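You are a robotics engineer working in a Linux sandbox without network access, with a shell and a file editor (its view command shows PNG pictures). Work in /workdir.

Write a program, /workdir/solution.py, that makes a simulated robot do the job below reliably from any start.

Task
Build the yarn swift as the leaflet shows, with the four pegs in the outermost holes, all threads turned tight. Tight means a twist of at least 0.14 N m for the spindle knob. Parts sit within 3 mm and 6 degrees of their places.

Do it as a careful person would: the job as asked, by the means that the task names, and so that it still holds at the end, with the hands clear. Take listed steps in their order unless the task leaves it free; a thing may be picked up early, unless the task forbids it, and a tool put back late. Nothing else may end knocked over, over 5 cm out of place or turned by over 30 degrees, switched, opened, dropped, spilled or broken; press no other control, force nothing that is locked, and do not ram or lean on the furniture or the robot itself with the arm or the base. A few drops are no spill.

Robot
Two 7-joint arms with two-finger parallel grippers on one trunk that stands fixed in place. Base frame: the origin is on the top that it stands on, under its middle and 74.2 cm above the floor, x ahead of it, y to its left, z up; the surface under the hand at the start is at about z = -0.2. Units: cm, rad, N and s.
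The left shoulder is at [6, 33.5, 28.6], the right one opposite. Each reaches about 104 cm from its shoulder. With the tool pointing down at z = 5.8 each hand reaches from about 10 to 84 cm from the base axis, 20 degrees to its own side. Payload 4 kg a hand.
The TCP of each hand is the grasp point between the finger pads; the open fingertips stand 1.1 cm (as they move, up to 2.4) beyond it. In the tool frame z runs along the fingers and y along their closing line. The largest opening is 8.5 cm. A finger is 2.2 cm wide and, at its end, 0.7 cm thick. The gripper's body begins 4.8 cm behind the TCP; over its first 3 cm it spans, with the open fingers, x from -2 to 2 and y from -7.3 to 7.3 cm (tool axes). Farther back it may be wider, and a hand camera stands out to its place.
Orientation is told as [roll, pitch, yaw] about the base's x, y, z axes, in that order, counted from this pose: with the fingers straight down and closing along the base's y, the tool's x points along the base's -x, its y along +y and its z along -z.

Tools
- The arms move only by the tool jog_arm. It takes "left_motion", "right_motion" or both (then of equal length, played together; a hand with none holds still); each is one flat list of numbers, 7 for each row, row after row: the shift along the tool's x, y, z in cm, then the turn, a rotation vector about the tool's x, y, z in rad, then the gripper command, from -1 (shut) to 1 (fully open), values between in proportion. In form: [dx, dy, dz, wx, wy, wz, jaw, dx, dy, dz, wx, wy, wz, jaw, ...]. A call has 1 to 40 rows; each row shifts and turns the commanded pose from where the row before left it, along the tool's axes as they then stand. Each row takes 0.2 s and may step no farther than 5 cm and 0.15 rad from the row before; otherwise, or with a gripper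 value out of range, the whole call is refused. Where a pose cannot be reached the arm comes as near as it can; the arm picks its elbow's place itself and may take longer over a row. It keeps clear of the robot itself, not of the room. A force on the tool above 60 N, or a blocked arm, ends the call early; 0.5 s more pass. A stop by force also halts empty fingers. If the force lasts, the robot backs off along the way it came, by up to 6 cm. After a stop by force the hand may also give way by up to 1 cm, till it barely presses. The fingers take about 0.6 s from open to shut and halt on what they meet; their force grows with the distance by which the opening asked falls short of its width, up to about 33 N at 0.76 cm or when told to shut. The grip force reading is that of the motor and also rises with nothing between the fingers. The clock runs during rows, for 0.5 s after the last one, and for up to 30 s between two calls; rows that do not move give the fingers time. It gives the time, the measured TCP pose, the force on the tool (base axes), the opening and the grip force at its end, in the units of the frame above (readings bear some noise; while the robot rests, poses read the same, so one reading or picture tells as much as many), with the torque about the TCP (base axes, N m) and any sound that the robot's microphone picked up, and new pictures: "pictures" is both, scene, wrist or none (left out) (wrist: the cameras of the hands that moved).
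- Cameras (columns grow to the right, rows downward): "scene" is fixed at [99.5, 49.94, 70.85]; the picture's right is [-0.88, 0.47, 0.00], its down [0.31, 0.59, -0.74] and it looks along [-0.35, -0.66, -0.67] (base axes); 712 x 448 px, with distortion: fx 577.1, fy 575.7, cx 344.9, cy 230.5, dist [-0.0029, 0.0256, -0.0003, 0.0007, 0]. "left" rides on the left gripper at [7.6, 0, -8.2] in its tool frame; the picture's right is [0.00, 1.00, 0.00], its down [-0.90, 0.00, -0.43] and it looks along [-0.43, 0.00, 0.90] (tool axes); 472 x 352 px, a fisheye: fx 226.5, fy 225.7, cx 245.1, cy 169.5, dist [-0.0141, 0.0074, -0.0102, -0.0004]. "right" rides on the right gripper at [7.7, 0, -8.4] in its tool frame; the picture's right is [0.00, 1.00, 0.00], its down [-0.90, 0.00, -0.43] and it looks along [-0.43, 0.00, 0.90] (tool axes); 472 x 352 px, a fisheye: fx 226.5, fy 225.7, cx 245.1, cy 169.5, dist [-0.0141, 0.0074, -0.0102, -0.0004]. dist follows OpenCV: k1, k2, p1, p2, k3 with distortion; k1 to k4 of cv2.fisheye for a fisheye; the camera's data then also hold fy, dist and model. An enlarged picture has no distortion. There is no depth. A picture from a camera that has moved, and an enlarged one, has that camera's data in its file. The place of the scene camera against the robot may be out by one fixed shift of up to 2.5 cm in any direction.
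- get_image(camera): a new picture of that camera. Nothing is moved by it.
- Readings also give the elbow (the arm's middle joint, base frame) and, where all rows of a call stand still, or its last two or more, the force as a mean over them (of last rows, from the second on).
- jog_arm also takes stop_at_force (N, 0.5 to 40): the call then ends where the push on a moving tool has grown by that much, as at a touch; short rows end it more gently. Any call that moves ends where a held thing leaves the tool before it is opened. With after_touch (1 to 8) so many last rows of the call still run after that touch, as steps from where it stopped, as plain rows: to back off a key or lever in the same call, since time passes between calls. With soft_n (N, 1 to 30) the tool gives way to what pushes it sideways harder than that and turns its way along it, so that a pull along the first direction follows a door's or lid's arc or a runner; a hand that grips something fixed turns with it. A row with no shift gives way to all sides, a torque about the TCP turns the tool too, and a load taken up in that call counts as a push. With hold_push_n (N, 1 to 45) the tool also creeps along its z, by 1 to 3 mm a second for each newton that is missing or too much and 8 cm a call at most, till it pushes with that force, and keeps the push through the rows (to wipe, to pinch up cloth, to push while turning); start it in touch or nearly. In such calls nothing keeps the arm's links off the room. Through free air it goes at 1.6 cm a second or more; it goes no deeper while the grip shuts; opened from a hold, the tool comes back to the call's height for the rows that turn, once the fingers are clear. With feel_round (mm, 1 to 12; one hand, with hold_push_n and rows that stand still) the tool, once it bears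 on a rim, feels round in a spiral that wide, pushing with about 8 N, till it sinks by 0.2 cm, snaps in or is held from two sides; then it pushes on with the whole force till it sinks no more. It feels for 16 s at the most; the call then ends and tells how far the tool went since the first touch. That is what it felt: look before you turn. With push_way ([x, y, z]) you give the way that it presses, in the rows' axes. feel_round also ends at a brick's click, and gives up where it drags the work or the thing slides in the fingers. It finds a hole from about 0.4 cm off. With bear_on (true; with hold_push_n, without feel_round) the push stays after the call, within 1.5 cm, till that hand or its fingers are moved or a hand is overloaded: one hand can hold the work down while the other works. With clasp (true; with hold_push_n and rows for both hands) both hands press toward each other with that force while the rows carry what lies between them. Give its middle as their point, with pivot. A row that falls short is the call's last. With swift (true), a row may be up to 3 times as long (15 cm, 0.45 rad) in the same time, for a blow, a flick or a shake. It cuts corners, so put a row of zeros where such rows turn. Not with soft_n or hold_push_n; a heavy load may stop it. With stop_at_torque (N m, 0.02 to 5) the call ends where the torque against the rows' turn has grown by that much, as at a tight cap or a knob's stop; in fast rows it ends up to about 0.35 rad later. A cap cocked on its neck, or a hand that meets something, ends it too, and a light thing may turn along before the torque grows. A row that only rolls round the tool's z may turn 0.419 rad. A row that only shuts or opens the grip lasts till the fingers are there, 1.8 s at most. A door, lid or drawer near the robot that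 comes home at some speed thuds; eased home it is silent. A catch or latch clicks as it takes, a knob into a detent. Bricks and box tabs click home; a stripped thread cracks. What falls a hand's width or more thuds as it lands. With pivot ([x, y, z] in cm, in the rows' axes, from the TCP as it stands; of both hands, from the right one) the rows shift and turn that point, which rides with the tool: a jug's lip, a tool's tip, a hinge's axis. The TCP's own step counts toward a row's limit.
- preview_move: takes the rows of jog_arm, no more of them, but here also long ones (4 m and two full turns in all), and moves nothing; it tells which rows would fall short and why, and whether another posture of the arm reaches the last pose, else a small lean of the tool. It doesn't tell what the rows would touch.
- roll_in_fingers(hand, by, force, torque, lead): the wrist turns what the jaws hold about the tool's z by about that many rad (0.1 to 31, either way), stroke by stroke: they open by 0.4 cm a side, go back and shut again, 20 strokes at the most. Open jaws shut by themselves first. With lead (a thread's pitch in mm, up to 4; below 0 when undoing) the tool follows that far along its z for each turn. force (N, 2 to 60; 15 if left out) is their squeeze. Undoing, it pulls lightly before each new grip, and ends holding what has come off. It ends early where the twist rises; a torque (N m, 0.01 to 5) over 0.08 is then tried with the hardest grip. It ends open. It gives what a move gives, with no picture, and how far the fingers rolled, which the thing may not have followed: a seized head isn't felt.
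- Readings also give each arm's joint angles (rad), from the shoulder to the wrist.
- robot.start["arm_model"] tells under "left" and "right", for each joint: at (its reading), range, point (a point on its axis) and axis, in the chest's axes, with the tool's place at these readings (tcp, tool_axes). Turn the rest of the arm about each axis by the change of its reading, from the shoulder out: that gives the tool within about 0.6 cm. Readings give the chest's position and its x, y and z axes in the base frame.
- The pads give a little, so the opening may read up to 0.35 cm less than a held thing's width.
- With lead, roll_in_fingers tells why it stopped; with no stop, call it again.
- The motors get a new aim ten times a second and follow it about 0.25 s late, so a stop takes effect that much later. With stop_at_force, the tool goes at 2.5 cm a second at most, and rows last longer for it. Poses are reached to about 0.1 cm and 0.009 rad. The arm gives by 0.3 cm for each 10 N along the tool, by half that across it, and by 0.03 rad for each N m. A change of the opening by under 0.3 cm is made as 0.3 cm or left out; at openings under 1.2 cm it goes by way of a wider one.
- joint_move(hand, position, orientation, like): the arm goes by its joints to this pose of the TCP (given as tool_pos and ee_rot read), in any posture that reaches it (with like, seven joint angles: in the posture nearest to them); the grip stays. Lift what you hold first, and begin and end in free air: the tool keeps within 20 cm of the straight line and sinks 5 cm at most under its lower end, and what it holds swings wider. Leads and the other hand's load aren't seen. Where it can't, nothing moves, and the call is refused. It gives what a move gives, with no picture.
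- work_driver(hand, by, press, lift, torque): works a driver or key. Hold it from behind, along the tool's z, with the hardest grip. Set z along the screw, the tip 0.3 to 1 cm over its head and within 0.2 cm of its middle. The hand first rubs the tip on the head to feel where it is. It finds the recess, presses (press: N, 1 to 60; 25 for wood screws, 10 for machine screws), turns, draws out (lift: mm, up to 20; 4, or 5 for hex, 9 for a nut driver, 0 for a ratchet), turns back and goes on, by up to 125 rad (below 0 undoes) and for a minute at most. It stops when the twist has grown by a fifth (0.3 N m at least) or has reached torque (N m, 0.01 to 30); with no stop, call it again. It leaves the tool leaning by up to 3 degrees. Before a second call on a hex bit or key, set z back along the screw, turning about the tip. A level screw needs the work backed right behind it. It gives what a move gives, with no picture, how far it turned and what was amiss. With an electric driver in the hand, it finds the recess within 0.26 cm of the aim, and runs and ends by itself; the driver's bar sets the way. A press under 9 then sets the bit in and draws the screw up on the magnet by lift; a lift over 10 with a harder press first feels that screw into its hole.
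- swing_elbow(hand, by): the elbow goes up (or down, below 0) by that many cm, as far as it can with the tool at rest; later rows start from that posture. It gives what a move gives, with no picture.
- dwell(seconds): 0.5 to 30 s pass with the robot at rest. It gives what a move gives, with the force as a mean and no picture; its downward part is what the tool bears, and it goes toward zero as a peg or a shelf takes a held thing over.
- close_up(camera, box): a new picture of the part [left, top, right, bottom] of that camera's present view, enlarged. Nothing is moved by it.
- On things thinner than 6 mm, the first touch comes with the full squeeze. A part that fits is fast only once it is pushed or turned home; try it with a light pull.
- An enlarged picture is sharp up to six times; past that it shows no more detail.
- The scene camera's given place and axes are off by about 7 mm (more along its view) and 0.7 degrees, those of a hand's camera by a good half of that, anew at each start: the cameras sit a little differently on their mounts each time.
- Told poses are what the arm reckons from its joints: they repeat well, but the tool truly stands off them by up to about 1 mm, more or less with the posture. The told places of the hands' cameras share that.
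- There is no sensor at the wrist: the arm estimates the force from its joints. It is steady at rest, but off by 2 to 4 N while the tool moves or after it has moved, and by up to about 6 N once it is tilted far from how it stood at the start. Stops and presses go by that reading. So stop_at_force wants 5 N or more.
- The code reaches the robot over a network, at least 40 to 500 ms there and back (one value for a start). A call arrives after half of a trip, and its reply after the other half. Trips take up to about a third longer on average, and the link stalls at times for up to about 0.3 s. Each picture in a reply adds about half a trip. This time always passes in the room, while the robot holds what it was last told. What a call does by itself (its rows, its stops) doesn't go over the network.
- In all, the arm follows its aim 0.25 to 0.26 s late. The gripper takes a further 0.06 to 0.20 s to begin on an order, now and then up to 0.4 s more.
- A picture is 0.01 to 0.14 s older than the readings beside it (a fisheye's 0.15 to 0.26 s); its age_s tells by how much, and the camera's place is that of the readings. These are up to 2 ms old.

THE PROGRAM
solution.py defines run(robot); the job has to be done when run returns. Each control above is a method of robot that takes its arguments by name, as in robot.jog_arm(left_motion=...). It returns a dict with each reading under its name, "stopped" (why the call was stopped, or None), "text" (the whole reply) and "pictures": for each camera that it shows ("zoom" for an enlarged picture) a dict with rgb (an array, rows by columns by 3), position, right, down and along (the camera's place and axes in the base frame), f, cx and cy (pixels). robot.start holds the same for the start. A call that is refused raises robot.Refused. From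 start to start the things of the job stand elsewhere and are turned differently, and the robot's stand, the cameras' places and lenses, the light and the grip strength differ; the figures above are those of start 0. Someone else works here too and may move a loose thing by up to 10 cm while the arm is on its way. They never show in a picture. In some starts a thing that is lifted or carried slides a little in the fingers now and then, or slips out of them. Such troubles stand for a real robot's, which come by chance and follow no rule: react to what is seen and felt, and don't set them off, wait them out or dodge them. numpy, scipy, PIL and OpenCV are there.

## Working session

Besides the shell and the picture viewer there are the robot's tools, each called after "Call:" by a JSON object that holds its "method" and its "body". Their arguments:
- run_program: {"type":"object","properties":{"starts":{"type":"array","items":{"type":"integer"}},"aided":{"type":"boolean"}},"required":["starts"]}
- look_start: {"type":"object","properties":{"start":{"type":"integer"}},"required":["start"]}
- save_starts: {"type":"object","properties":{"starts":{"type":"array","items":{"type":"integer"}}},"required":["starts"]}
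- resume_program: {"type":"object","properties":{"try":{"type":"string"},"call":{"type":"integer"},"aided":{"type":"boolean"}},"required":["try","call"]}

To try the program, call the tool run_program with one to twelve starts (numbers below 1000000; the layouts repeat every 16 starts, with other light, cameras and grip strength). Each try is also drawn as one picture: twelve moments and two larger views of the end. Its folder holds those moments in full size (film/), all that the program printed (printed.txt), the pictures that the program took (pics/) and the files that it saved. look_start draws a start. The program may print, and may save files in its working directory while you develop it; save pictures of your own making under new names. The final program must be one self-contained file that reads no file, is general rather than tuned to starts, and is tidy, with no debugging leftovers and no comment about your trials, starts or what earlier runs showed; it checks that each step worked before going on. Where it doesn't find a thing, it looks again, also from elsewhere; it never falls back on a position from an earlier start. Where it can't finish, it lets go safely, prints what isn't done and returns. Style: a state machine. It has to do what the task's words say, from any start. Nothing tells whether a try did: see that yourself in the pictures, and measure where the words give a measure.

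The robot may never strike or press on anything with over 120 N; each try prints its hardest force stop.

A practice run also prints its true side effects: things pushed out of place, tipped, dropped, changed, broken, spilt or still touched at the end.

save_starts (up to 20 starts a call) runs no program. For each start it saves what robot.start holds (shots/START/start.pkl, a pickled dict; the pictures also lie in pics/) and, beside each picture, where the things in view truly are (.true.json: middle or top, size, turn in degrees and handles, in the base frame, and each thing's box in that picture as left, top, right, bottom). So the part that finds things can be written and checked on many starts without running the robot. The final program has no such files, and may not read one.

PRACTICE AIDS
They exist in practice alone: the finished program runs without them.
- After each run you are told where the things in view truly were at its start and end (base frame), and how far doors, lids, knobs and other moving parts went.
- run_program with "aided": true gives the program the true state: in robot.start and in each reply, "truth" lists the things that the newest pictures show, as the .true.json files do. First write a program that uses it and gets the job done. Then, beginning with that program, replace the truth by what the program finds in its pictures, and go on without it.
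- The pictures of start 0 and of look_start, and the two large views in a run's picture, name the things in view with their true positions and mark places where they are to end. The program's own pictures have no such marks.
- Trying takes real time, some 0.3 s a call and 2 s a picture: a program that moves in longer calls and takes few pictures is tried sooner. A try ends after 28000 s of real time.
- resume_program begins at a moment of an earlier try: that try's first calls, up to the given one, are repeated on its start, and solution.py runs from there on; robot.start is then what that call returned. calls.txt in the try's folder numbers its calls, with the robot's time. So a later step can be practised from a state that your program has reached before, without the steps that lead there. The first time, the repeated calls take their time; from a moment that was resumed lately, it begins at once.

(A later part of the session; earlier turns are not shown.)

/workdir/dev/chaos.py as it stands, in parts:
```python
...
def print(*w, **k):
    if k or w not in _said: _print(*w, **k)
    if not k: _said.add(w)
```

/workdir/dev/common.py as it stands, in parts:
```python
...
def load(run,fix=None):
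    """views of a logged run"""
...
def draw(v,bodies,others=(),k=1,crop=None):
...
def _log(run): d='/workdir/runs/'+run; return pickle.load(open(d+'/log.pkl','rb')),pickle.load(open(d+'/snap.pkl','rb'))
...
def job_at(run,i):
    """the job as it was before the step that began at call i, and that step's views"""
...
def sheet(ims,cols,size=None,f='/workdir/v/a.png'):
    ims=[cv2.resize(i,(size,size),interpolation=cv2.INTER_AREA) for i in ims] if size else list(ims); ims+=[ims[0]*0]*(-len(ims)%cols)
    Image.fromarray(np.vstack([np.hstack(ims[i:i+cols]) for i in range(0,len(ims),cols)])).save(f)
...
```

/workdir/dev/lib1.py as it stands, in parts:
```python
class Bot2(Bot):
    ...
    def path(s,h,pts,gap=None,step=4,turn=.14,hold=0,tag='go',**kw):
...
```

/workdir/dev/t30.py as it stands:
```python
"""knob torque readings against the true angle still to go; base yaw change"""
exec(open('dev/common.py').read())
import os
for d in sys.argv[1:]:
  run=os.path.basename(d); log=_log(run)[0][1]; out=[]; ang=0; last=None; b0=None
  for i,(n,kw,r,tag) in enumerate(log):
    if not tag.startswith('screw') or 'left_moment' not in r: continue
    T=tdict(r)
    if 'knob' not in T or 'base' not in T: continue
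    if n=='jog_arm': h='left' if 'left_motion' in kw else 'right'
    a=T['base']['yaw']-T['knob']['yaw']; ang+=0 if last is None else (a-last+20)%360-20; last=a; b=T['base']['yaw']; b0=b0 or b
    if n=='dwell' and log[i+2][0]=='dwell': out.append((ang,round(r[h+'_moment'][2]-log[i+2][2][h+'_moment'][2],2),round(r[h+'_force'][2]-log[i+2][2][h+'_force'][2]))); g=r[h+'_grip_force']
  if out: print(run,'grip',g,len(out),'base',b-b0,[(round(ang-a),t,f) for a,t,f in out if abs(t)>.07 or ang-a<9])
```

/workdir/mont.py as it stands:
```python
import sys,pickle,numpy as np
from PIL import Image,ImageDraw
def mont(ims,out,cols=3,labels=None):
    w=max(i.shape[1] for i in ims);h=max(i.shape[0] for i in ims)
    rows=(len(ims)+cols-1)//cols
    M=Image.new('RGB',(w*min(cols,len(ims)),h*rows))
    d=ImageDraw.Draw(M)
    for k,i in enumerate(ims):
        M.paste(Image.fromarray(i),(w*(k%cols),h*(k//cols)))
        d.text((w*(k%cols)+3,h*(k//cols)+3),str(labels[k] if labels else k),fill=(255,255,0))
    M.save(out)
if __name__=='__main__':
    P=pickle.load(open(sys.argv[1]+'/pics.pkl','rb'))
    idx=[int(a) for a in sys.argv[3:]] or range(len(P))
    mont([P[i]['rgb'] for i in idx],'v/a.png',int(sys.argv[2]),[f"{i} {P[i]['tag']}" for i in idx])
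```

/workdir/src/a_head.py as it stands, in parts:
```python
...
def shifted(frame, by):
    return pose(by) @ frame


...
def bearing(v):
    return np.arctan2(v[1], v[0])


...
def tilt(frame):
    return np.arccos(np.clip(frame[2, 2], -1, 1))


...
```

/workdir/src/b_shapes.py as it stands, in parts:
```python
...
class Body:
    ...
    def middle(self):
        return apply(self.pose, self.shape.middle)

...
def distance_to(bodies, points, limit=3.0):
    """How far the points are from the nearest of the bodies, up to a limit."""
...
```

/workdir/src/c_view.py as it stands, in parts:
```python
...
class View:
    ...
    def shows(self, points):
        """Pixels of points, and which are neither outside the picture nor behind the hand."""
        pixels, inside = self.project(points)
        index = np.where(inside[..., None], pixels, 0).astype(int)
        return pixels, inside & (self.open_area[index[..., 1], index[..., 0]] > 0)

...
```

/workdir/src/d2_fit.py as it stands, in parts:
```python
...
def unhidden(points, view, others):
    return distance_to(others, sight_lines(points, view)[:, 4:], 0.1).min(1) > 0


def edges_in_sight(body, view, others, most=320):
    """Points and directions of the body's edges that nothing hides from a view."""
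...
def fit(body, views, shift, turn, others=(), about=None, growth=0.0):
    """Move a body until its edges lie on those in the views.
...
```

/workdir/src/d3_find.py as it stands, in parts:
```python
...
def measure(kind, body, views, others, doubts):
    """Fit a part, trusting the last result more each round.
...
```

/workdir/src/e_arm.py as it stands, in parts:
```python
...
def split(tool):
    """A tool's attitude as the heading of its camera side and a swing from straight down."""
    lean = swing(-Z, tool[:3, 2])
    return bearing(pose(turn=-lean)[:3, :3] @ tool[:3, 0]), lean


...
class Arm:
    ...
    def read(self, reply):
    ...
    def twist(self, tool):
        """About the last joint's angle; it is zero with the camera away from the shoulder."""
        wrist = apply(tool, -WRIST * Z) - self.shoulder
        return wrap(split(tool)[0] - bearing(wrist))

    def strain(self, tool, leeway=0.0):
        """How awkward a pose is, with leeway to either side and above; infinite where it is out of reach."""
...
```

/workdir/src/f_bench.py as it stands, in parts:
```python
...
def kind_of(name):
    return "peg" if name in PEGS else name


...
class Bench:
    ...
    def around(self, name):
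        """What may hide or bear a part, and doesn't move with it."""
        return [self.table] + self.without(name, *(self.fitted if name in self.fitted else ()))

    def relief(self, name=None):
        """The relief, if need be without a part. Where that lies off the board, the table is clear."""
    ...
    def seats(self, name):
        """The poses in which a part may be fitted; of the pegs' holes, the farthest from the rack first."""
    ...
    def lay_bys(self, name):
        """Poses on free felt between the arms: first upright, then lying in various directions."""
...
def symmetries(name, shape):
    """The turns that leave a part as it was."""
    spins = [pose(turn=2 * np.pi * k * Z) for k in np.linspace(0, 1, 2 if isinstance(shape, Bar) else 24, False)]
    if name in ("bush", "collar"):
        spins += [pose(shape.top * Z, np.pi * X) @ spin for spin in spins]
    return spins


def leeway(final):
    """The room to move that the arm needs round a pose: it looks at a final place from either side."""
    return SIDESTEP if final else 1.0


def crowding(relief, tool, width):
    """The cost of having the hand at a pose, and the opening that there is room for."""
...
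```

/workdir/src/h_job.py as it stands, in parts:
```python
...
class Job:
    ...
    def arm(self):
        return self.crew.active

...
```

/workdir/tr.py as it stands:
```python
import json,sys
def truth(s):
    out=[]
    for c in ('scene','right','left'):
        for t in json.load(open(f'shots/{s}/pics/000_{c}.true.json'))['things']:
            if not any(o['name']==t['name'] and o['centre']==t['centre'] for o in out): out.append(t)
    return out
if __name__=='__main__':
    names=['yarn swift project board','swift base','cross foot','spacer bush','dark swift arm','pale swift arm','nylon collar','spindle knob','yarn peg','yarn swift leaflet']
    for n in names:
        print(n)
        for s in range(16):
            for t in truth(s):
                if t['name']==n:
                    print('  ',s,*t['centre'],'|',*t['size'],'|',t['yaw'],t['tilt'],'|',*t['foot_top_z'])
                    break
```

```bash
cd /workdir && grep -v "^bore\|^swift" runs/047_start206/notes.txt | cut -c1-200 | sed -n 1,75p; grep "^==\|^plan\|SETBACK\|^drag" runs/047_start206/notes.txt | grep -A70 "collar" | grep -v "peg" | cut -c1-160 | tail -70
```

```text
== 1 survey board
[(0.2, 0.44), (0.2, 0.44), (0.17, 0.37), (0.15, 0.33), (0.13, 0.35), (0.12, 0.31), (0.12, 0.32), (0.12, 0.31)]
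calib 812 [-0.188 -0.451  0.446] [-7.326 -4.773  5.482] 0.6646074199440988 0.024112196526355323
calib 590 [ 0.046 -0.179 -0.66 ] [-0.054 -9.677 -2.509] 0.7093329815668835 0.01840177891127759
[(0.28, 0.6), (0.17, 0.35), (0.19, 0.4), (0.18, 0.37), (0.15, 0.39), (0.13, 0.33), (0.12, 0.31), (0.14, 0.36)]
== 27 take_stock board
notch [0.02 0.02 0.02 0.02]
notch [0.02 0.02 0.02 0.02]
notch [0.02 0.02 0.02 0.02]
inspect pale arm [ 46.34  -31.071   1.68 ] 0.53 -> [ 46.243 -31.098   1.714] 0.09 0.72
notch [1.32 2.72 2.41 1.45]
notch [1.32 2.73 2.41 1.46]
notch [2.73 1.32 1.45 2.42]
inspect dark arm [ 53.355 -31.108   1.595] 0.52 -> [ 53.432 -31.146   1.721] 0.06 0.61
inspect base [57.881  1.803  4.947] 0.53 -> [57.805  1.777  4.864] 0.01 0.51
notch [1.73 1.19 0.77 2.26]
notch [1.17 1.71 2.21 0.78]
notch [1.72 1.19 0.77 2.24]
inspect cross foot [ 70.603 -32.009   1.527] 0.45 -> [ 70.496 -32.013   1.578] 3.13 0.53
inspect collar [ 61.251 -14.06    1.301] 0.48 -> [ 61.234 -14.142   1.285] 0.01 0.69
inspect bush [ 63.48  -27.313   2.037] 0.61 -> [ 63.466 -27.333   2.146] 0.0 0.73
inspect knob [37.519 31.687  1.587] 0.3 -> [34.046 34.296  0.948] 1.85 0.21
inspect knob [34.046 34.296  0.948] 0.21 -> [34.097 34.269  0.979] 1.65 0.21
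inspect knob [46.391 23.153  3.352] 0.29 -> [47.028 23.743  4.116] 1.38 0.33
== 72 choose knob
notch [1.89 0.77 0.83 2.21]
notch [0.76 1.92 2.17 0.75]
notch [1.92 0.76 0.75 2.2 ]
inspect cross foot [ 70.496 -32.013   1.63 ] 0.0 -> [ 70.506 -32.089   1.566] 3.12 0.51
== 81 devise cross foot
plan cross foot 0 right False 4.0 [ 71.305 -37.024   3.374] [65.  -0.8 22. ]
== 81 reach cross foot
reach [-0.003  0.14   0.   ] 0.54
== 84 grip cross foot
== 88 hand_over cross foot
elbow right 4.0 [ 44.5  -35.91  45.4 ] [ 44.425 -32.192  45.764] [ 0.004  0.024 -0.008]
load [-0.006  0.059 -0.001] [ 0.004 -0.004 -0.002] 0.5
taken 3.39 [0.054 0.017 0.009] [-0.063  1.161 -0.162  1.274 -1.475  1.456  0.85 ] [-0.401  1.152 -0.639  1.676 -1.215  1.091  1.049] [-0.6  1.9 -4.4] [ 3.5 -0.1 -5.9]
== 98 replan cross foot
== 102 set_down cross foot
== 104 choose cross foot
notch [0.03 0.02 0.03 0.03]
notch []
notch []
inspect cross foot [55.317 -3.457  4.523] 0.0 -> [55.401 -3.614  3.323] 0.14 0.6
== 113 devise cross foot
plan cross foot 0 right True 1.5 [57.659 -7.391  5.167] [53.479  1.775  3.474]
== 113 reach cross foot
reach [-0.045  0.158 -0.   ] 0.5
== 116 grip cross foot
== 120 align cross foot
load [-0.236  0.043  0.057] [-0.001 -0.131  0.003] 0.79
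load [-0.218  0.061  0.049] [-0.    -0.13   0.005] 0.81
load [-0.225  0.054  0.046] [-0.002 -0.13   0.004] 0.74
host [-0.036  0.061  0.082] [ 0.     0.    -0.001] 0.57
tip [ 0.006 -0.002 -0.006]
== 124 enter cross foot
enter depth 0.94 [0.02 0.05] [-0.9  0.6 -1. ]
load [ 0.002  0.034 -0.052] [-0.     0.005 -0.001] 0.68
net depth 0.88
== 128 lower cross foot
lower [0.13  0.06  0.121] [-3.2  1.   0.6]
== 130 check cross foot
host [ 0.045  0.104 -0.087] [-0.  0.  0.] 0.42
check [0.039 0.001 0.145] 1.0 0.66
== 135 choose cross foot
inspect bush [ 63.466 -27.333   2.008] 0.0 -> [ 63.476 -27.342   2.111] 0.0 0.74
== 143 devise bush
plan bush 0 right True 1.0 [ 62.627 -26.846   3.611] [56.975  1.879  5.497]
== 143 reach bush
reach [-0.037 -0.012 -0.   ] 0.54
== 145 grip bush
== 149 align bush
load [-0.036  0.027  0.071] [ 0.002 -0.005  0.001] 0.61
load [-0.034  0.058  0.008] [ 0.003 -0.003  0.002] 0.6
== 231 devise collar
plan collar 0 right True 1.5 [ 61.286 -14.15    3.354] [57.962  1.885  9.769]
== 231 reach collar
== 233 grip collar
== 237 align collar
== 241 enter collar
== 245 lower collar
== 247 check collar
== 252 choose collar
== 266 devise knob
SETBACK it can't be gripped where it is
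== 266 recover knob
== 266 choose knob
== 280 devise knob
SETBACK it can't be gripped where it is
== 280 recover knob
== 280 choose knob
== 288 devise knob
SETBACK it can't be gripped where it is
== 288 recover knob
== 288 choose knob
== 302 devise knob
SETBACK it can't be gripped where it is
== 302 recover knob
== 302 choose knob
== 358 devise knob
plan knob 0 right False 2.4 [ 74.051 -27.785   3.551] [ 55.141 -15.669   3.385]
== 358 reach knob
== 360 grip knob
== 364 lay_down knob
== 369 choose knob
== 378 devise knob
plan knob 0 right True 0.0 [ 55.829 -14.937   3.393] [58.014  1.875 10.94 ]
== 378 reach knob
== 380 grip knob
== 384 align knob
== 388 enter knob
== 391 screw_on knob
== 496 check knob
== 500 choose knob
== 637 finish cross
```

View /workdir/runs/047_start206/film.png

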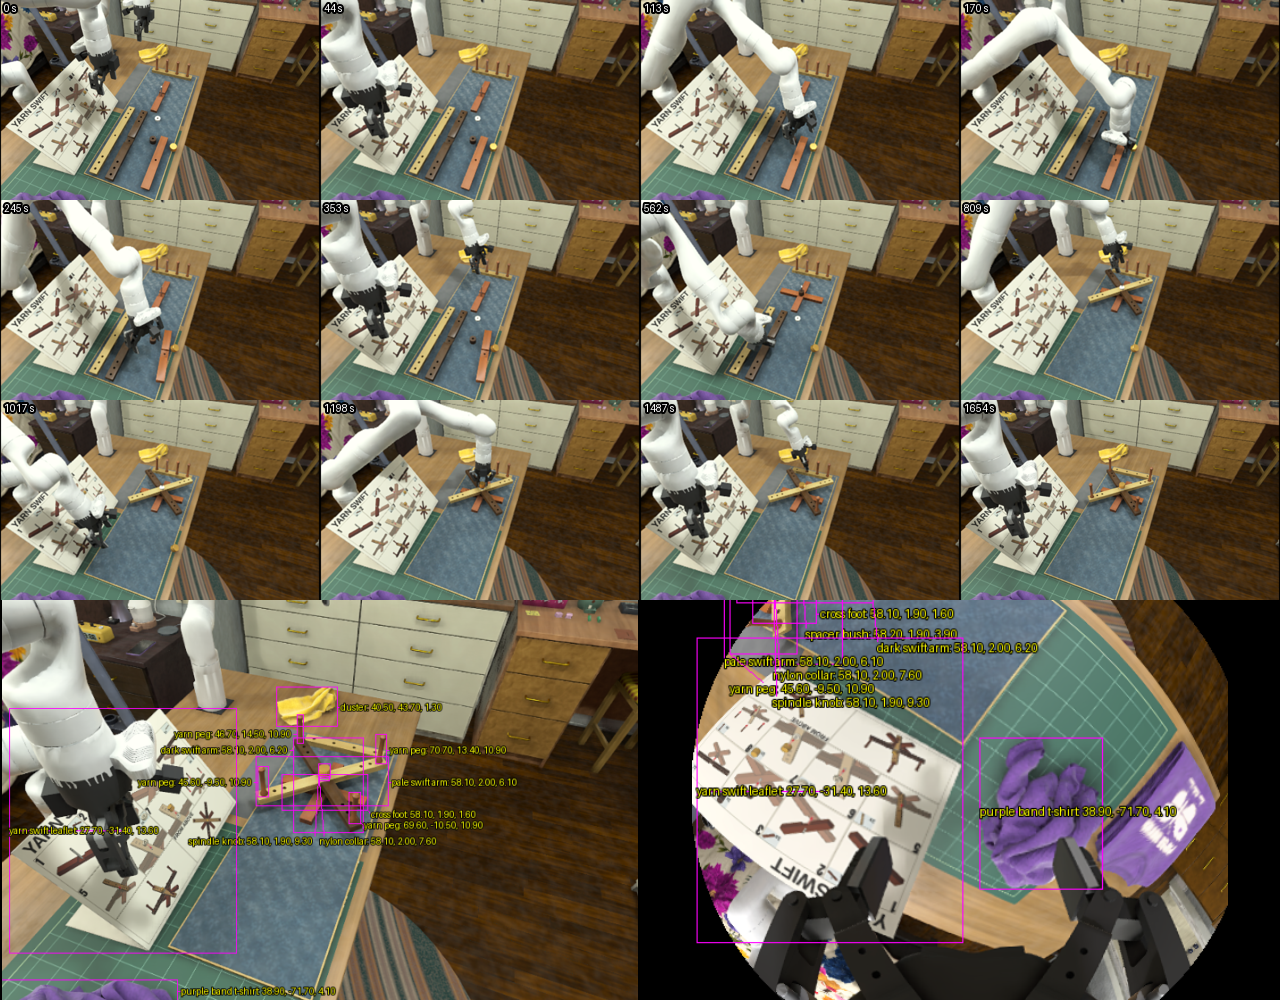

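```bash
cd /workdir && grep "inspect knob" runs/047_start206/notes.txt | cut -c1-150; python3 dev/t30.py runs/047_start206 2>&1 | tail -5; cat runs/0[2-4]*/notes.txt | grep "^inspect" | python3 -c "
import sys,re,collections,numpy as np
D=collections.defaultdict(list)
for l in sys.stdin:
    n=re.match(r'inspect ([a-z ]+)',l).group(1).strip(); D[n].append(float(l.split()[-1]))
for n,v in D.items(): print(n.ljust(12),len(v),np.histogram(v,[0,.2,.25,.3,.33,.36,.39,.42,.45,.5,.6,1])[0])
"
```

```text
inspect knob [37.519 31.687  1.587] 0.3 -> [34.046 34.296  0.948] 1.85 0.21
inspect knob [34.046 34.296  0.948] 0.21 -> [34.097 34.269  0.979] 1.65 0.21
inspect knob [46.391 23.153  3.352] 0.29 -> [47.028 23.743  4.116] 1.38 0.33
inspect knob [47.028 23.743  4.116] 0.33 -> [46.27  22.644  2.303] 1.5 0.19
inspect knob [46.378 23.109  4.609] 0.46 -> [46.317 23.062  3.526] 1.54 0.46
inspect knob [46.317 23.062  3.526] 0.46 -> [46.238 22.692  2.4  ] 1.54 0.24
inspect knob [46.334 23.071  4.748] 0.44 -> [46.31  23.065  3.676] 1.54 0.45
inspect knob [46.31  23.065  3.676] 0.45 -> [46.822 23.858  3.554] 1.42 0.35
inspect knob [46.822 23.858  3.554] 0.35 -> [46.365 23.031  3.412] 1.55 0.22
inspect knob [46.457 23.124  4.657] 0.54 -> [46.326 23.052  3.614] 1.6 0.5
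inspect knob [46.326 23.052  3.614] 0.5 -> [46.26  22.708  2.556] 1.6 0.29
inspect knob [46.421 23.091  4.841] 0.52 -> [46.274 22.676  2.438] 1.61 0.29
inspect knob [78.061 27.604  1.645] 0.23 -> [77.348 32.321  0.921] 0.12 0.1
inspect knob [34.163 33.913  0.38 ] 0.24 -> [34.017 34.246  0.686] 1.72 0.19
inspect knob [ 44.217 -11.633   1.721] 0.3 -> [ 43.788 -10.872   2.194] 1.5 0.15
inspect knob [ 33.414 -48.432   1.917] 0.31 -> [ 27.442 -50.295   0.994] 1.64 0.3
inspect knob [ 27.442 -50.295   0.994] 0.3 -> [ 24.932 -52.512   1.629] 1.8 0.18
inspect knob [ 73.88  -27.671   1.62 ] 0.36 -> [ 73.863 -27.738   1.626] 0.64 0.51
inspect knob [ 55.842 -14.967   1.725] 0.0 -> [ 55.829 -14.937   1.828] 0.02 0.52
047_start206 grip 40.0 13 base -4.0 [(0, 0.2, 15), (0, 0.4, 13)]
base         94 [18  9  2  0  1  2  0  7 23 30  2]
pale arm     133 [ 0  0  0  0  0  2  1  5 17 48 60]
dark arm     153 [ 0  0  0  0  0  3 15 16 36 63 20]
cross foot   158 [ 0  0  0  2  6 16 10 12 26 61 25]
collar       160 [ 8  3  2  0  0  1  1  7 18 38 82]
bush         140 [ 2  0  0  0  0  1  1  5  6 31 94]
knob         333 [ 62  10  20   9  11  13  10  17  47 121  13]
peg          475 [ 83   9   3   3   8  23  29  23  42 149 103]
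```

```bash
cd /workdir && cat > dev/t53.py <<'EOF'
exec(open('/workdir/dev/common.py').read())
run='047_start206'
(start,log),S=_log(run)
s0,_=pickle.load(open('/workdir/runs/043_start206/log.pkl','rb')); start.clear(); start.update(s0)
j,V=job_at(run,102); b=j.bench; arm=j.arm; name=j.name
print(arm.side,name,{n:x.middle.round(1) for n,x in b.parts.items()})
for final in (False,True):
  for goal in (b.seats(name) if final else b.lay_bys(name)):
    for t in symmetries(name,arm.load.shape):
        tool=shifted(goal@t,.25*Z)@inverse(arm.load.pose)
        print(final,goal[:3,3],round(bearing(goal[:3,0]),2),tool[:3,3],round(arm.twist(tool),2),arm.strain(tool,leeway(final)),crowding(b.relief(),tool,j.width))
EOF
python3 dev/t53.py
```

```text
left cross foot {'peg 1': array([48.1, 22.9,  6.3]), 'peg 2': array([54.7, 22.9,  6.3]), 'peg 3': array([61.3, 22.8,  6.3]), 'peg 4': array([67.9, 22.8,  6.3]), 'pale arm': array([ 46.2, -31.1,   1.6]), 'dark arm': array([ 53.4, -31.1,   1.6]), 'base': array([57.9,  1.8,  5. ]), 'collar': array([ 61.2, -14.1,   1.2]), 'bush': array([ 63.5, -27.3,   2. ]), 'knob': array([47. , 23.7,  4.1])}
False [ 69.842 -15.045   0.687] 1.57 [ 69.814 -20.045   3.624] 2.26 inf (0.0, np.float64(4.995953598910033))
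False [ 69.842 -15.045   0.687] 1.57 [ 69.87  -10.046   3.624] -0.98 inf (0.0, np.float64(4.995953598910033))
False [ 68.842 -15.04    0.687] 1.57 [ 68.814 -20.04    3.624] 2.27 inf (0.0, np.float64(4.995953598910033))
False [ 68.842 -15.04    0.687] 1.57 [ 68.87  -10.04    3.624] -0.98 inf (0.0, np.float64(4.995953598910033))
False [ 67.702 -40.034   0.687] 2.35 [ 71.218 -43.589   3.624] -3.07 inf (0.0, np.float64(4.995953598910033))
False [ 67.702 -40.034   0.687] 2.35 [ 64.186 -36.479   3.624] 0.08 inf (0.0, np.float64(4.995953598910033))
False [ 69.775 -27.045   0.687] 2.35 [ 73.291 -30.6     3.624] 3.11 inf (0.0, np.float64(4.995953598910033))
False [ 69.775 -27.045   0.687] 2.35 [ 66.259 -23.49    3.624] -0.04 inf (inf, None)
False [ 68.82  -19.04    0.687] 3.14 [ 73.82  -19.068   3.624] -2.49 inf (0.0, np.float64(4.995953598910033))
False [ 68.82  -19.04    0.687] 3.14 [ 63.82  -19.012   3.624] 0.73 inf (0.4, np.float64(4.995953598910033))
False [ 69.747 -32.045   0.687] -2.36 [ 73.302 -28.529   3.624] -1.62 inf (0.0, np.float64(4.995953598910033))
False [ 69.747 -32.045   0.687] -2.36 [ 66.192 -35.561   3.624] 1.63 inf (0.0, np.float64(4.995953598910033))
False [ 69.764 -29.045   0.687] -2.36 [ 73.319 -25.53    3.624] -1.65 inf (0.0, np.float64(4.995953598910033))
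False [ 69.764 -29.045   0.687] -2.36 [ 66.208 -32.561   3.624] 1.61 inf (1.5, np.float64(4.095953598910033))
False [ 68.853 -13.04    0.687] -2.36 [72.408 -9.524  3.624] -1.79 inf (0.0, np.float64(4.995953598910033))
False [ 68.853 -13.04    0.687] -2.36 [ 65.298 -16.556   3.624] 1.48 inf (1.5, np.float64(4.095953598910033))
True [57.859  1.779  0.687] 3.13 [62.859  1.741  3.624] -2.65 inf (0.0, np.float64(4.995953598910033))
True [57.859  1.779  0.687] 3.13 [52.859  1.817  3.624] 0.58 0.03362053703833355 (0.0, np.float64(4.995953598910033))
```

```bash
cd /workdir && sed -n 140,277p src/b_shapes.py; cat src/d2_fit.py; cat dev/t36.py
```

```text
    def distance(self, points):
        return box_distance(points, self.middle, self.half)


class Group(Shape):
    """Bodies that move as one."""

    def __init__(self, *bodies):
        self.bodies = bodies
        self.skin = np.vstack([body.skin for body in bodies])
        self.half = np.ptp(self.skin, axis=0) / 2
        self.middle = self.skin.min(0) + self.half

    def edges(self, eye):
        return np.vstack([body.edges(eye) for body in self.bodies])

    def distance(self, points):
        return np.min([body.distance(points) for body in self.bodies], axis=0)


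def kit(scale):
    """The shapes of the kit. A part's origin is the middle of the face that it sits on."""
    bore = [(0, 0.45)]
    holes = bore + [(side * place, 0.5) for side in (-1, 1) for place in (12, 15, 18)]

    def sleeve(radius, height):
        return Turned(scale, (0.55, 0), (radius, 0), (radius, height - 0.04), (radius - 0.04, height),
                      (0.55, height), (0.45, height - 0.1), (0.45, 0.1))

    rack = Body(Block(scale, 3.6, 27, 0, 2), pose(37.25 * scale * X))
    spindle = Turned(scale, (0, 1), (0.4, 1), (0.4, 9.1), (0.295, 9.2), (0, 9.2))
    return {
        "board": Group(Body(Block(scale, 82, 33, -1, 0, rim=0.4), pose()), rack),
        "base": Group(Body(Bar(scale, 26, 1, []), pose()), Body(spindle, pose())),
        "spindle": spindle,
        "cross foot": Bar(scale, 26, -1, bore),
        "dark arm": Bar(scale, 40, 1, holes),
        "pale arm": Bar(scale, 40, -1, holes),
        "bush": sleeve(1.59, 2.8),
        "collar": sleeve(1.49, 1.0),
        "knob": Turned(scale, (0.52, 0), (1.68, 0), (1.645, 2.2), (0, 2.2), (0, 1.6), (0.45, 1.6), flutes=0.035),
        "peg": Turned(scale, (0, -1.6), (0.37, -1.6), (0.47, -1.5), (0.47, 0), (1.1, 0), (1.1, 0.4),
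                      (0.7, 1.25), (0.7, 8.0), (1.1, 8.5), (0.95, 9.08), (0.5, 9.6), (0, 9.6)),
    }


@dataclass(eq=False)
class Body:
    """A shape at a pose. `support` is the share of its edges that pictures bore out."""
    shape: object
    pose: np.ndarray
    support: float = 0.0
    growth: float = 1.0

    @property
    def place(self):
        return self.pose[:3, 3]

    @property
    def middle(self):
        return apply(self.pose, self.shape.middle)

    @property
    def skin(self):
        return apply(self.pose, self.shape.skin)

    @property
    def core(self):
        return apply(self.pose, self.shape.core)

    def solids(self):
        if not isinstance(self.shape, Group):
            return [self]
        return [solid for body in self.shape.bodies for solid in body.at(self.pose @ body.pose).solids()]

    def at(self, frame):
        return Body(self.shape, frame)

    def turned(self, turn):
        return self.at(turn_about(self.middle, turn) @ self.pose)

    def edges(self, eye):
        local = self.shape.edges(apply(inverse(self.pose), eye))
        return np.c_[apply(self.pose, local[:, :3]), local[:, 3:] @ self.pose[:3, :3].T]

    def distance(self, points):
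        local = apply(inverse(self.pose), points)
        out = box_distance(local, self.shape.middle, self.shape.half)
        near = out < 1.0
        if near.any():
            out[near] = self.shape.distance(local[near])
        return out


def distance_to(bodies, points, limit=3.0):
    """How far the points are from the nearest of the bodies, up to a limit."""
    out = np.full(points.shape[:-1], limit)
    low, high = points.reshape(-1, 3).min(0) - limit, points.reshape(-1, 3).max(0) + limit
    for body in bodies:
        half = np.abs(body.pose[:3, :3]) @ body.shape.half
        if np.all(body.middle + half > low) and np.all(body.middle - half < high):
            out = np.minimum(out, body.distance(points))
    return out


def fingertip(gap):
    """How far the fingertips stand beyond the TCP."""
    return np.sqrt(5.715 ** 2 - (gap / 2 - 0.55) ** 2) - 3.255


def hand_boxes(gap):
    """The hand as boxes (middle, half size) in the tool frame: fingers, palm, cameras, wrist."""
    tip, side = fingertip(gap), gap / 2
    spans = [((-1.1, 1.1), (side, side + 0.75), (tip - 0.7, tip)),
             ((-1.1, 1.1), (side, side + 1.4), (tip - 3.8, tip - 0.7)),
             ((-1.8, 1.8), (side, side + 3.3), (tip - 5.0, tip - 3.8)),
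             ((-1.9, 1.9), (side * 0.6, side * 0.6 + 4.7), (-4.8, tip - 5.0))]
    spans = [(x, both, z) for x, y, z in spans for both in (y, (-y[1], -y[0]))]
    spans += [((-2.0, 2.0), (-7.0, 7.0), (-9.0, -4.8)),
              ((4.0, 9.9), (-1.4, 1.4), (-11.5, -8.2)),
              ((-5.6, -3.0), (-1.9, 1.9), (-12.0, -8.1)),
              ((3.0, 8.1), (-4.8, 4.8), (-16.5, -14.1)),
              ((-3.8, 3.8), (-3.8, 3.8), (-34.0, -9.8))]
    return [(np.mean(s, 1), np.ptp(s, axis=1) / 2) for s in np.array(spans)]


def finger_bodies(gap):
    return [Body(Block(1, 2 * x, 2 * y, -z, z), pose(middle)) for middle, (x, y, z) in hand_boxes(gap)[:8]]


@lru_cache(maxsize=None)
def hand_skin(gap):
    """Points all over the fingers, and all over the rest of the hand."""
    boxes = hand_boxes(gap)
    return (np.vstack([box_skin(*box, 1.2) for box in boxes[:4]]),
            np.vstack([box_skin(*box, 2.0) for box in boxes[4:]]))


# ---------------------------------------------------------------- measuring by edges

SIGHT_STEPS = 0.04 + 14 * np.linspace(0, 1, 40) ** 2


def sight_lines(points, view):
    return points[:, None] + unit(view.pose[:3, 3] - points)[:, None] * SIGHT_STEPS[:, None]


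def unhidden(points, view, others):
    return distance_to(others, sight_lines(points, view)[:, 4:], 0.1).min(1) > 0


def edges_in_sight(body, view, others, most=320):
    """Points and directions of the body's edges that nothing hides from a view."""
    eye = view.pose[:3, 3]
    points, along = np.hsplit(body.edges(eye), 2)
    keep = np.flatnonzero(view.shows(points)[1] & (norm(np.cross(unit(eye - points), along)) > 0.3))
    keep = keep[::len(keep) // (2 * most) + 1]
    if len(keep):
        in_front = body.distance(sight_lines(points[keep], view)).min(1) > -0.008
        keep = keep[in_front & unhidden(points[keep], view, others)]
    return points[keep], along[keep]


def edge_evidence(body, view, others, reach):
    """For each edge point: the way across it, its scale, and offsets (cm) and strengths of edges nearby."""
    points, along = edges_in_sight(body, view, others)
    if len(points) < 8:
        return None
    across = unit(np.cross(along, points - view.pose[:3, 3]))
    pixels, ahead, aside = (view.project(points + 0.01 * way)[0] for way in (0, along, across))
    tangent = unit(ahead - pixels)
    normal = tangent[:, ::-1] * (1, -1)
    per_cm = np.sum((aside - pixels) * normal, axis=1) / 0.01
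    count = int(reach * np.median(np.abs(per_cm))) + 4
    steps = np.arange(-count, count + 1)
    probes = pixels[:, None] + steps[:, None] * normal[:, None]
    slope = np.stack([view.sample(probes, image) for image in view.slopes], -1)
    sharp, skew = (norm(np.einsum("nmcd,nd->nmc", slope, way)) for way in (normal, tangent))
    before, here, after = sharp[:, :-2], sharp[:, 1:-1], sharp[:, 2:]
    strength = here ** 2 / (here ** 2 + 1 + 6 * skew[:, 1:-1] ** 2) * (here >= before) * (here > after)
    strength *= 0.7 + 0.3 * here / (here + 4)
    offsets = (steps[1:-1] + vertex(before, here, after)) / per_cm[:, None]
    best = np.argsort(np.abs(offsets) / (20 * reach) - strength, axis=1)[:, :5]
    return (points, across, np.abs(per_cm),
            np.take_along_axis(offsets, best, 1), np.take_along_axis(strength, best, 1))


def fit(body, views, shift, turn, others=(), about=None, growth=0.0):
    """Move a body until its edges lie on those in the views.

    `shift`, `turn` and `growth` tell how far off it may be, along the axes of the frame `about`.
    """
    about = pose(body.middle, body.pose[:3, :3]) if about is None else about
    spread = np.r_[np.broadcast_to(shift, 3), np.broadcast_to(turn, 3), growth] + 1e-6
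    relative, values = inverse(about) @ body.pose, np.zeros(7)
    reach = np.clip(2 * max(spread[:3].max(), 2 * spread[3:6].max()), 0.3, 4)
    trials = np.random.default_rng(0).normal(size=(40, 7)) * np.linspace(0, 1.1, 40)[:, None] ** 0.4
    result, last = Body(body.shape, body.pose), False
    while True:
        seen = [e for e in (edge_evidence(result, view, others, reach) for view in views) if e]
        if not seen:
            return Body(body.shape, body.pose)
        points, across, per_cm, offsets, strength = (np.concatenate(column) for column in zip(*seen))
        frame = result.pose @ inverse(relative)
        points, across = apply(inverse(frame), points), across @ frame[:3, :3]
        lever = np.c_[across, np.cross(points, across), np.sum(points * across, axis=1)] * spread
        outer = (lever[:, :, None] * lever[:, None]).reshape(-1, 49)
        steps = trials * np.minimum(1, 0.5 * reach / (np.abs(lever).max(0) + 1e-9))
        steps = steps[:1 if last else None]
        for width in np.geomspace(reach / 4, reach / 9, 10):
            variance = width ** 2 + body.shape.flutes ** 2 + (0.6 / per_cm) ** 2
            miss = offsets.T[:, None].copy() - steps @ lever.T
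            match = strength.T[:, None] * np.exp(-0.5 * np.minimum(miss ** 2 / variance, 60))
            weight = 0.25 * match / ((match.sum(0) + 0.2) * variance)
            stiffness = (weight.sum(0) @ outer).reshape(-1, 7, 7) + np.eye(7)
            pull = np.sum(weight * miss, axis=0) @ lever - (values + steps)
            steps = steps + np.linalg.solve(stiffness, pull[..., None])[..., 0]
        facing = across ** 2 + 0.001
        support = np.cbrt(np.prod(match.max(0) @ facing / facing.sum(0), axis=1))
        globals()['_D'] = (match.max(0) @ facing / facing.sum(0))[0]  # dev
        best = np.argmax(support - 0.002 * norm(values + steps) ** 2)
        values, change = values + steps[best], steps[best] * spread
        # Few edges, or loosely matched ones, are borne out by chance more easily.
        worth = min(1, len(points) / 30) * (1 - 5 * body.shape.flutes)
        result = Body(body.shape, frame @ pose(change[:3], change[3:6]) @ relative, worth * support[best], 1 + change[6])
        if last or growth:
            return result
        reach, last = max(reach / 2.5, 0.15), reach < 0.4


"""search regression on logged runs: first candidate right/wrong supports"""
exec(open('/workdir/dev/common.py').read())
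import os
note=lambda*a:0
for d in sys.argv[1:]:
    run=os.path.basename(d)
    try: i=steps(run,'choose')[0]
    except Exception: continue
    j,_=job_at(run,i); b=j.bench; T=dict(b.parts)
    if 'take_stock' not in str([t for t,_ in _log(run)[1].values()][:2]): continue
    W=[v for v in load(run,{a.side:a.fix for a in j.crew.arms}) if v.fisheye is not None][:17]
    b.parts={n:T[n] for n in PEGS}; out=[]; t=time.time()
    for n in ('pale arm','dark arm','base','cross foot','collar','bush','knob'):
        f=sightings(n,b.kit[n],W,b.ground(n,b.board.place,52,28),b.around(n))
        good=[x.support for x in f if norm((x.middle-T[n].middle)[:2])<1.2]+[0]; bad=[x.support for x in f if norm((x.middle-T[n].middle)[:2])>2]+[0]
        b.parts[n]=T[n]; out.append(f"{good[0]*100:.0f}/{bad[0]*100:.0f}"+'!'*int(bad[0]>good[0]-.03))
    print(run,*out,round(time.time()-t),flush=True)
```

```bash
cd /workdir && python3 - <<'EOF'
import pickle
s0,_=pickle.load(open('/workdir/runs/043_start206/log.pkl','rb'))
_,log=pickle.load(open('/workdir/runs/047_start206/log.pkl','rb'))
pickle.dump((s0,log),open('/workdir/runs/047_start206/log.pkl','wb'))
EOF
cat > dev/t54.py <<'EOF'
exec(open('/workdir/dev/common.py').read())
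run='047_start206'; ims=[]
for a,b in((252,266),(288,302),(302,358)):
    j,V=job_at(run,a); j2,_=job_at(run,b); k=j2.bench.parts['knob']; oth=j2.bench.around('knob')
    print(k.middle,np.mean(distance_to(oth,k.core)<-.25),np.percentile(distance_to(oth,k.skin),[0,5,10,20]))
    ims+=[draw(v,[k],oth) for v in V[-2:]]
sheet(ims,3,400)
EOF
python3 dev/t54.py
```

```text
[46.317 23.062  3.526] 0.0 [-0.659 -0.199 -0.155  0.021]
[46.326 23.052  3.614] 0.0 [-0.544 -0.09  -0.032 -0.003]
[ 73.863 -27.738   1.626] 0.0 [0.068 0.114 0.255 0.408]
```

View /workdir/v/a.png

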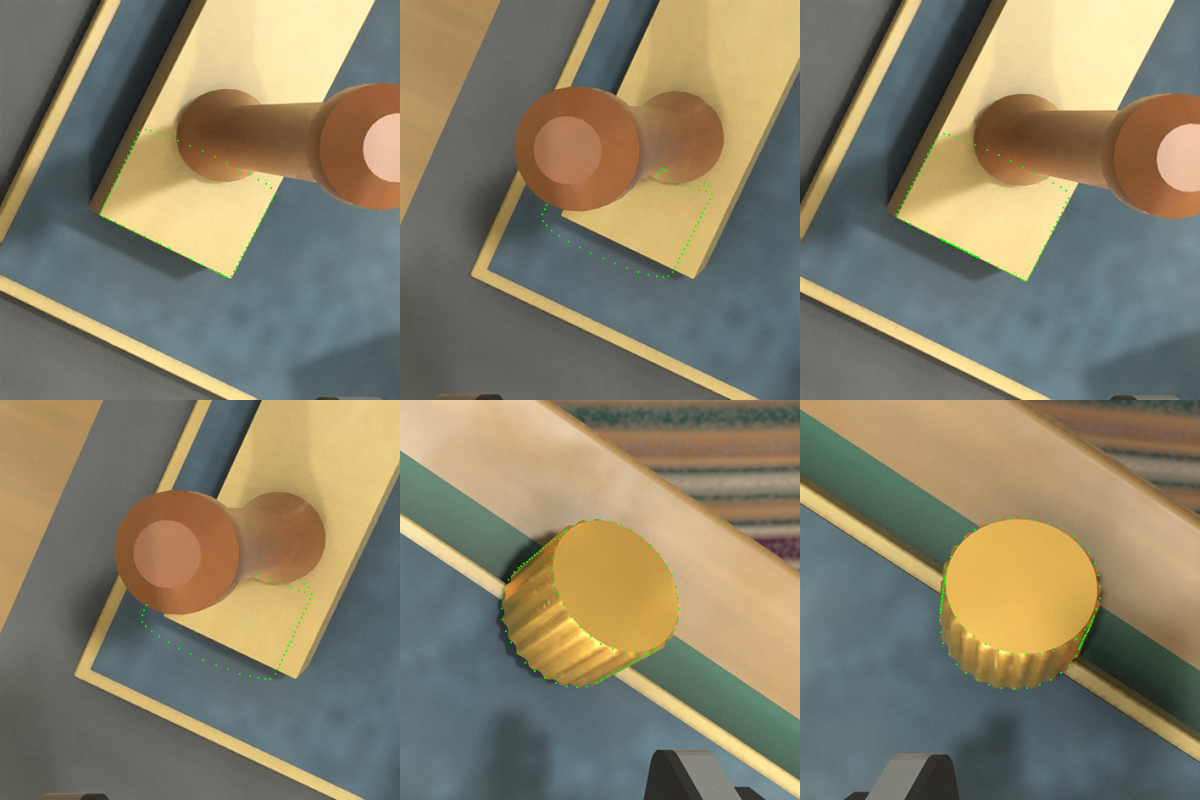

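```bash
cd /workdir && nproc && cat > dev/t55.py <<'EOF'
exec(open('/workdir/dev/common.py').read())
import os
note=lambda*a:0
for d in sys.argv[1:]:
    run=os.path.basename(d)
    try: S=_log(run)[1]; ks=sorted(S)
    except Exception: continue
    log=_log(run)[0][1]
    for a,b in zip(ks,ks[1:]):
        if not S[a][0].startswith('choose') or not S[b][0].startswith(('reach','devise','drag','turn')): continue
        try: j,V=job_at(run,a); j2,_=job_at(run,b)
        except Exception: break
        n=j2.name
        if n not in j2.bench.parts or len(V)<2: continue
        k=j2.bench.parts[n]; oth=j2.bench.around(n); V=V[-2:]
        k=measure(kind_of(n),k,V,oth,(.15,))
        s=[fit(k,[v],0,0,oth).support for v in V]; si=[np.mean(unhidden(k.core,v,oth)&v.shows(k.core)[1]) for v in V]
        print(run,a,kind_of(n).replace(' ','_'),*np.round([k.support,*s,*si,tilt(k.pose)],2),flush=True)
EOF
export OMP_NUM_THREADS=1 OPENBLAS_NUM_THREADS=1
ls -d runs/03[3-6]* runs/043* runs/047* | xargs -P 4 -n 3 python3 dev/t55.py > v/t55.txt 2>&1; wc -l v/t55.txt
python3 - <<'EOF'
import numpy as np
L=[l.split() for l in open('/workdir/v/t55.txt') if len(l.split())==9]
L.sort(key=lambda l:min(map(float,l[4:6]))/max(float(l[3]),.01))
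for l in L[:25]: print(*l)
EOF
```

```text
2
351 v/t55.txt
035_start66 420 peg 0.4 0.58 0.2 1.0 1.0 0.01
043_start204 225 collar 0.42 0.22 0.63 1.0 1.0 0.03
035_start66 449 peg 0.4 0.55 0.21 1.0 1.0 0.01
035_start71 436 peg 0.33 0.54 0.18 1.0 1.0 0.01
035_start62 427 peg 0.4 0.56 0.24 1.0 1.0 0.0
035_start66 478 peg 0.39 0.52 0.24 1.0 1.0 0.01
035_start63 93 bush 0.38 0.24 0.66 1.0 1.0 0.01
036_start77 93 bush 0.53 0.35 0.68 1.0 1.0 1.56
036_start75 392 peg 0.39 0.28 0.49 1.0 1.0 0.01
047_start206 104 cross_foot 0.25 0.18 0.35 1.0 1.0 0.11
036_start77 207 collar 0.47 0.36 0.59 1.0 1.0 0.02
043_start203 395 peg 0.46 0.55 0.36 1.0 1.0 0.0
043_start204 83 cross_foot 0.46 0.49 0.36 0.77 1.0 0.34
043_start203 424 peg 0.51 0.59 0.4 1.0 1.0 0.0
047_start206 559 peg 0.49 0.57 0.39 1.0 1.0 0.0
043_start203 453 peg 0.5 0.58 0.4 1.0 1.0 0.0
035_start62 398 peg 0.51 0.59 0.41 1.0 1.0 0.0
035_start62 368 peg 0.36 0.44 0.29 1.0 1.0 0.0
035_start66 260 knob 0.5 0.41 0.56 1.0 1.0 0.02
036_start81 60 cross_foot 0.56 0.47 0.59 0.77 1.0 0.02
036_start75 177 pale_arm 0.44 0.48 0.37 1.0 1.0 0.07
036_start76 144 cross_foot 0.45 0.54 0.38 0.85 1.0 0.06
035_start71 450 peg 0.49 0.42 0.53 1.0 1.0 0.01
036_start93 90 bush 0.64 0.55 0.7 1.0 1.0 1.57
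043_start900004 139 collar 0.5 0.43 0.57 1.0 1.0 0.01
```

```bash
cd /workdir && grep "047_start206.*knob" v/t55.txt; grep " knob " v/t55.txt | sort -k4 -n | head; cat > dev/t56.py <<'EOF'
exec(open('/workdir/dev/common.py').read())
run='047_start206'; ims=[]
for a,b in((27,72),(252,266),(266,280),(280,288),(288,302),(302,358)):
    j,V=job_at(run,a); j2,_=job_at(run,b); k=j2.bench.parts['knob']; oth=j2.bench.around('knob'); V=V[-2:]
    print(k.middle,measure('knob',k,V,oth,(.15,)).support,[fit(k,[v],0,0,oth).support for v in V],[len(edges_in_sight(k,v,oth)[0]) for v in V],[np.mean(unhidden(k.core,v,oth)) for v in V])
for run,a in(('035_start66',420),('043_start204',225),('035_start63',93)):
    j,V=job_at(run,a); b=min(k for k in _log(run)[1] if k>a); j2,_=job_at(run,b); n=j2.name; k=j2.bench.parts[n]; oth=j2.bench.around(n)
    k=measure(kind_of(n),k,V[-2:],oth,(.15,))
    ims+=[draw(v,[k],oth,crop=500) for v in V[-2:]]
sheet(ims,3,400)
EOF
python3 dev/t56.py
```

```text
047_start206 302 knob 0.51 0.52 0.46 1.0 1.0 0.64
047_start206 369 knob 0.53 0.52 0.54 1.0 1.0 0.01
034_start55 0 knob 0.44 0.46 0.43 1.0 0.99 0.01
036_start81 218 knob 0.45 0.42 0.46 1.0 1.0 0.55
035_start65 219 knob 0.47 0.47 0.46 1.0 1.0 0.55
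035_start71 256 knob 0.48 0.48 0.47 1.0 1.0 0.0
035_start66 260 knob 0.5 0.41 0.56 1.0 1.0 0.02
043_start204 266 knob 0.51 0.5 0.52 1.0 1.0 0.02
047_start206 302 knob 0.51 0.52 0.46 1.0 1.0 0.64
034_start55 15 knob 0.53 0.55 0.52 0.99 0.98 0.01
035_start68 252 knob 0.53 0.51 0.54 1.0 1.0 0.01
035_start70 245 knob 0.53 0.55 0.51 1.0 1.0 0.02
[47.028 23.743  4.116] 0.32708071242936815 [np.float64(0.49855770542430994), np.float64(0.1284970385182877)] [94, 48] [np.float64(0.8807339449541285), np.float64(0.30275229357798167)]
[46.317 23.062  3.526] 0.4590519360395486 [np.float64(0.6674263527042094), np.float64(0.07544028053688646)] [79, 48] [np.float64(1.0), np.float64(0.6422018348623854)]
[46.31  23.065  3.676] 0.45244878647332204 [np.float64(0.6645337398380479), np.float64(0.08692200076146021)] [79, 51] [np.float64(1.0), np.float64(0.6513761467889908)]
[46.822 23.858  3.554] 0.3469086545938706 [np.float64(0.37444083158051666), np.float64(0.17301905753158972)] [99, 38] [np.float64(0.8899082568807339), np.float64(0.1926605504587156)]
[46.326 23.052  3.614] 0.4983290412359711 [np.float64(0.6947016177163184), np.float64(0.06785651221258522)] [107, 45] [np.float64(1.0), np.float64(0.6238532110091743)]
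[ 73.863 -27.738   1.626] 0.5082173050163982 [np.float64(0.519139601880563), np.float64(0.4600373925178278)] [90, 90] [np.float64(1.0), np.float64(1.0)]
```

View /workdir/v/a.png

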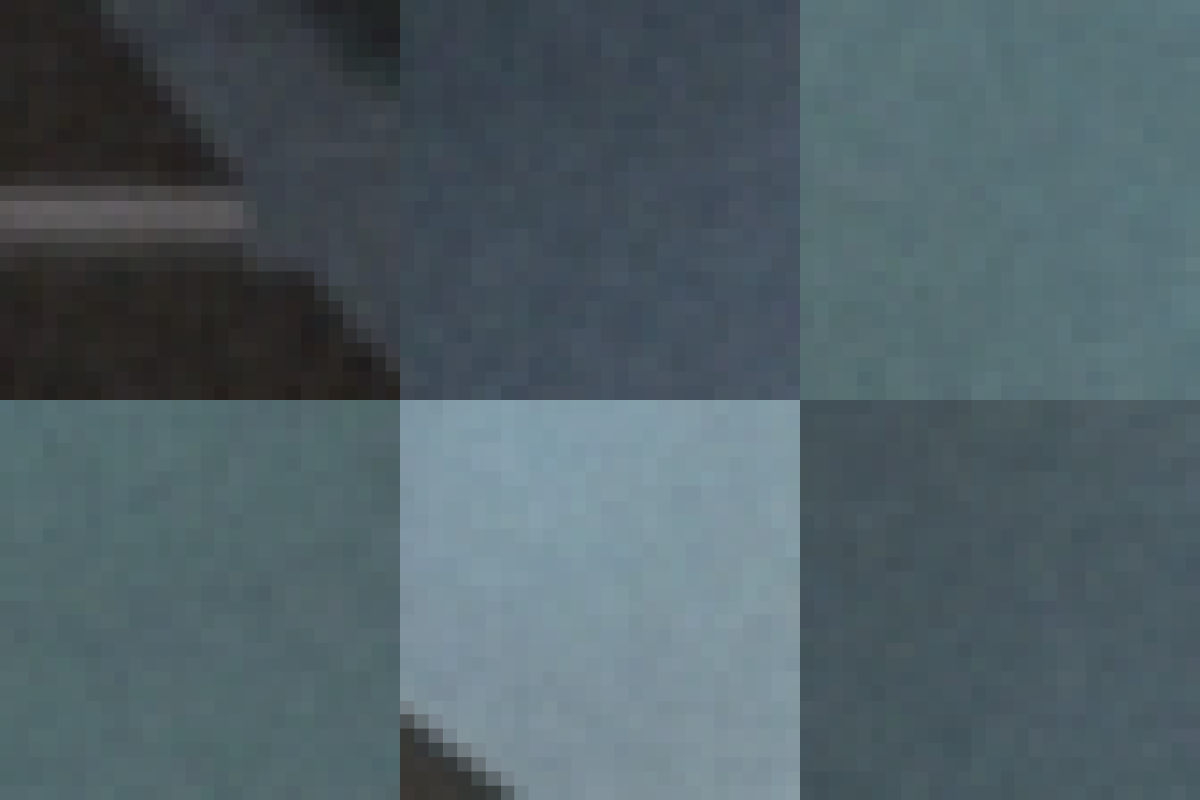

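```bash
cd /workdir && sed -i 's/,crop=500//' dev/t56.py && python3 dev/t56.py >/dev/null
```

```text
(no output)
```

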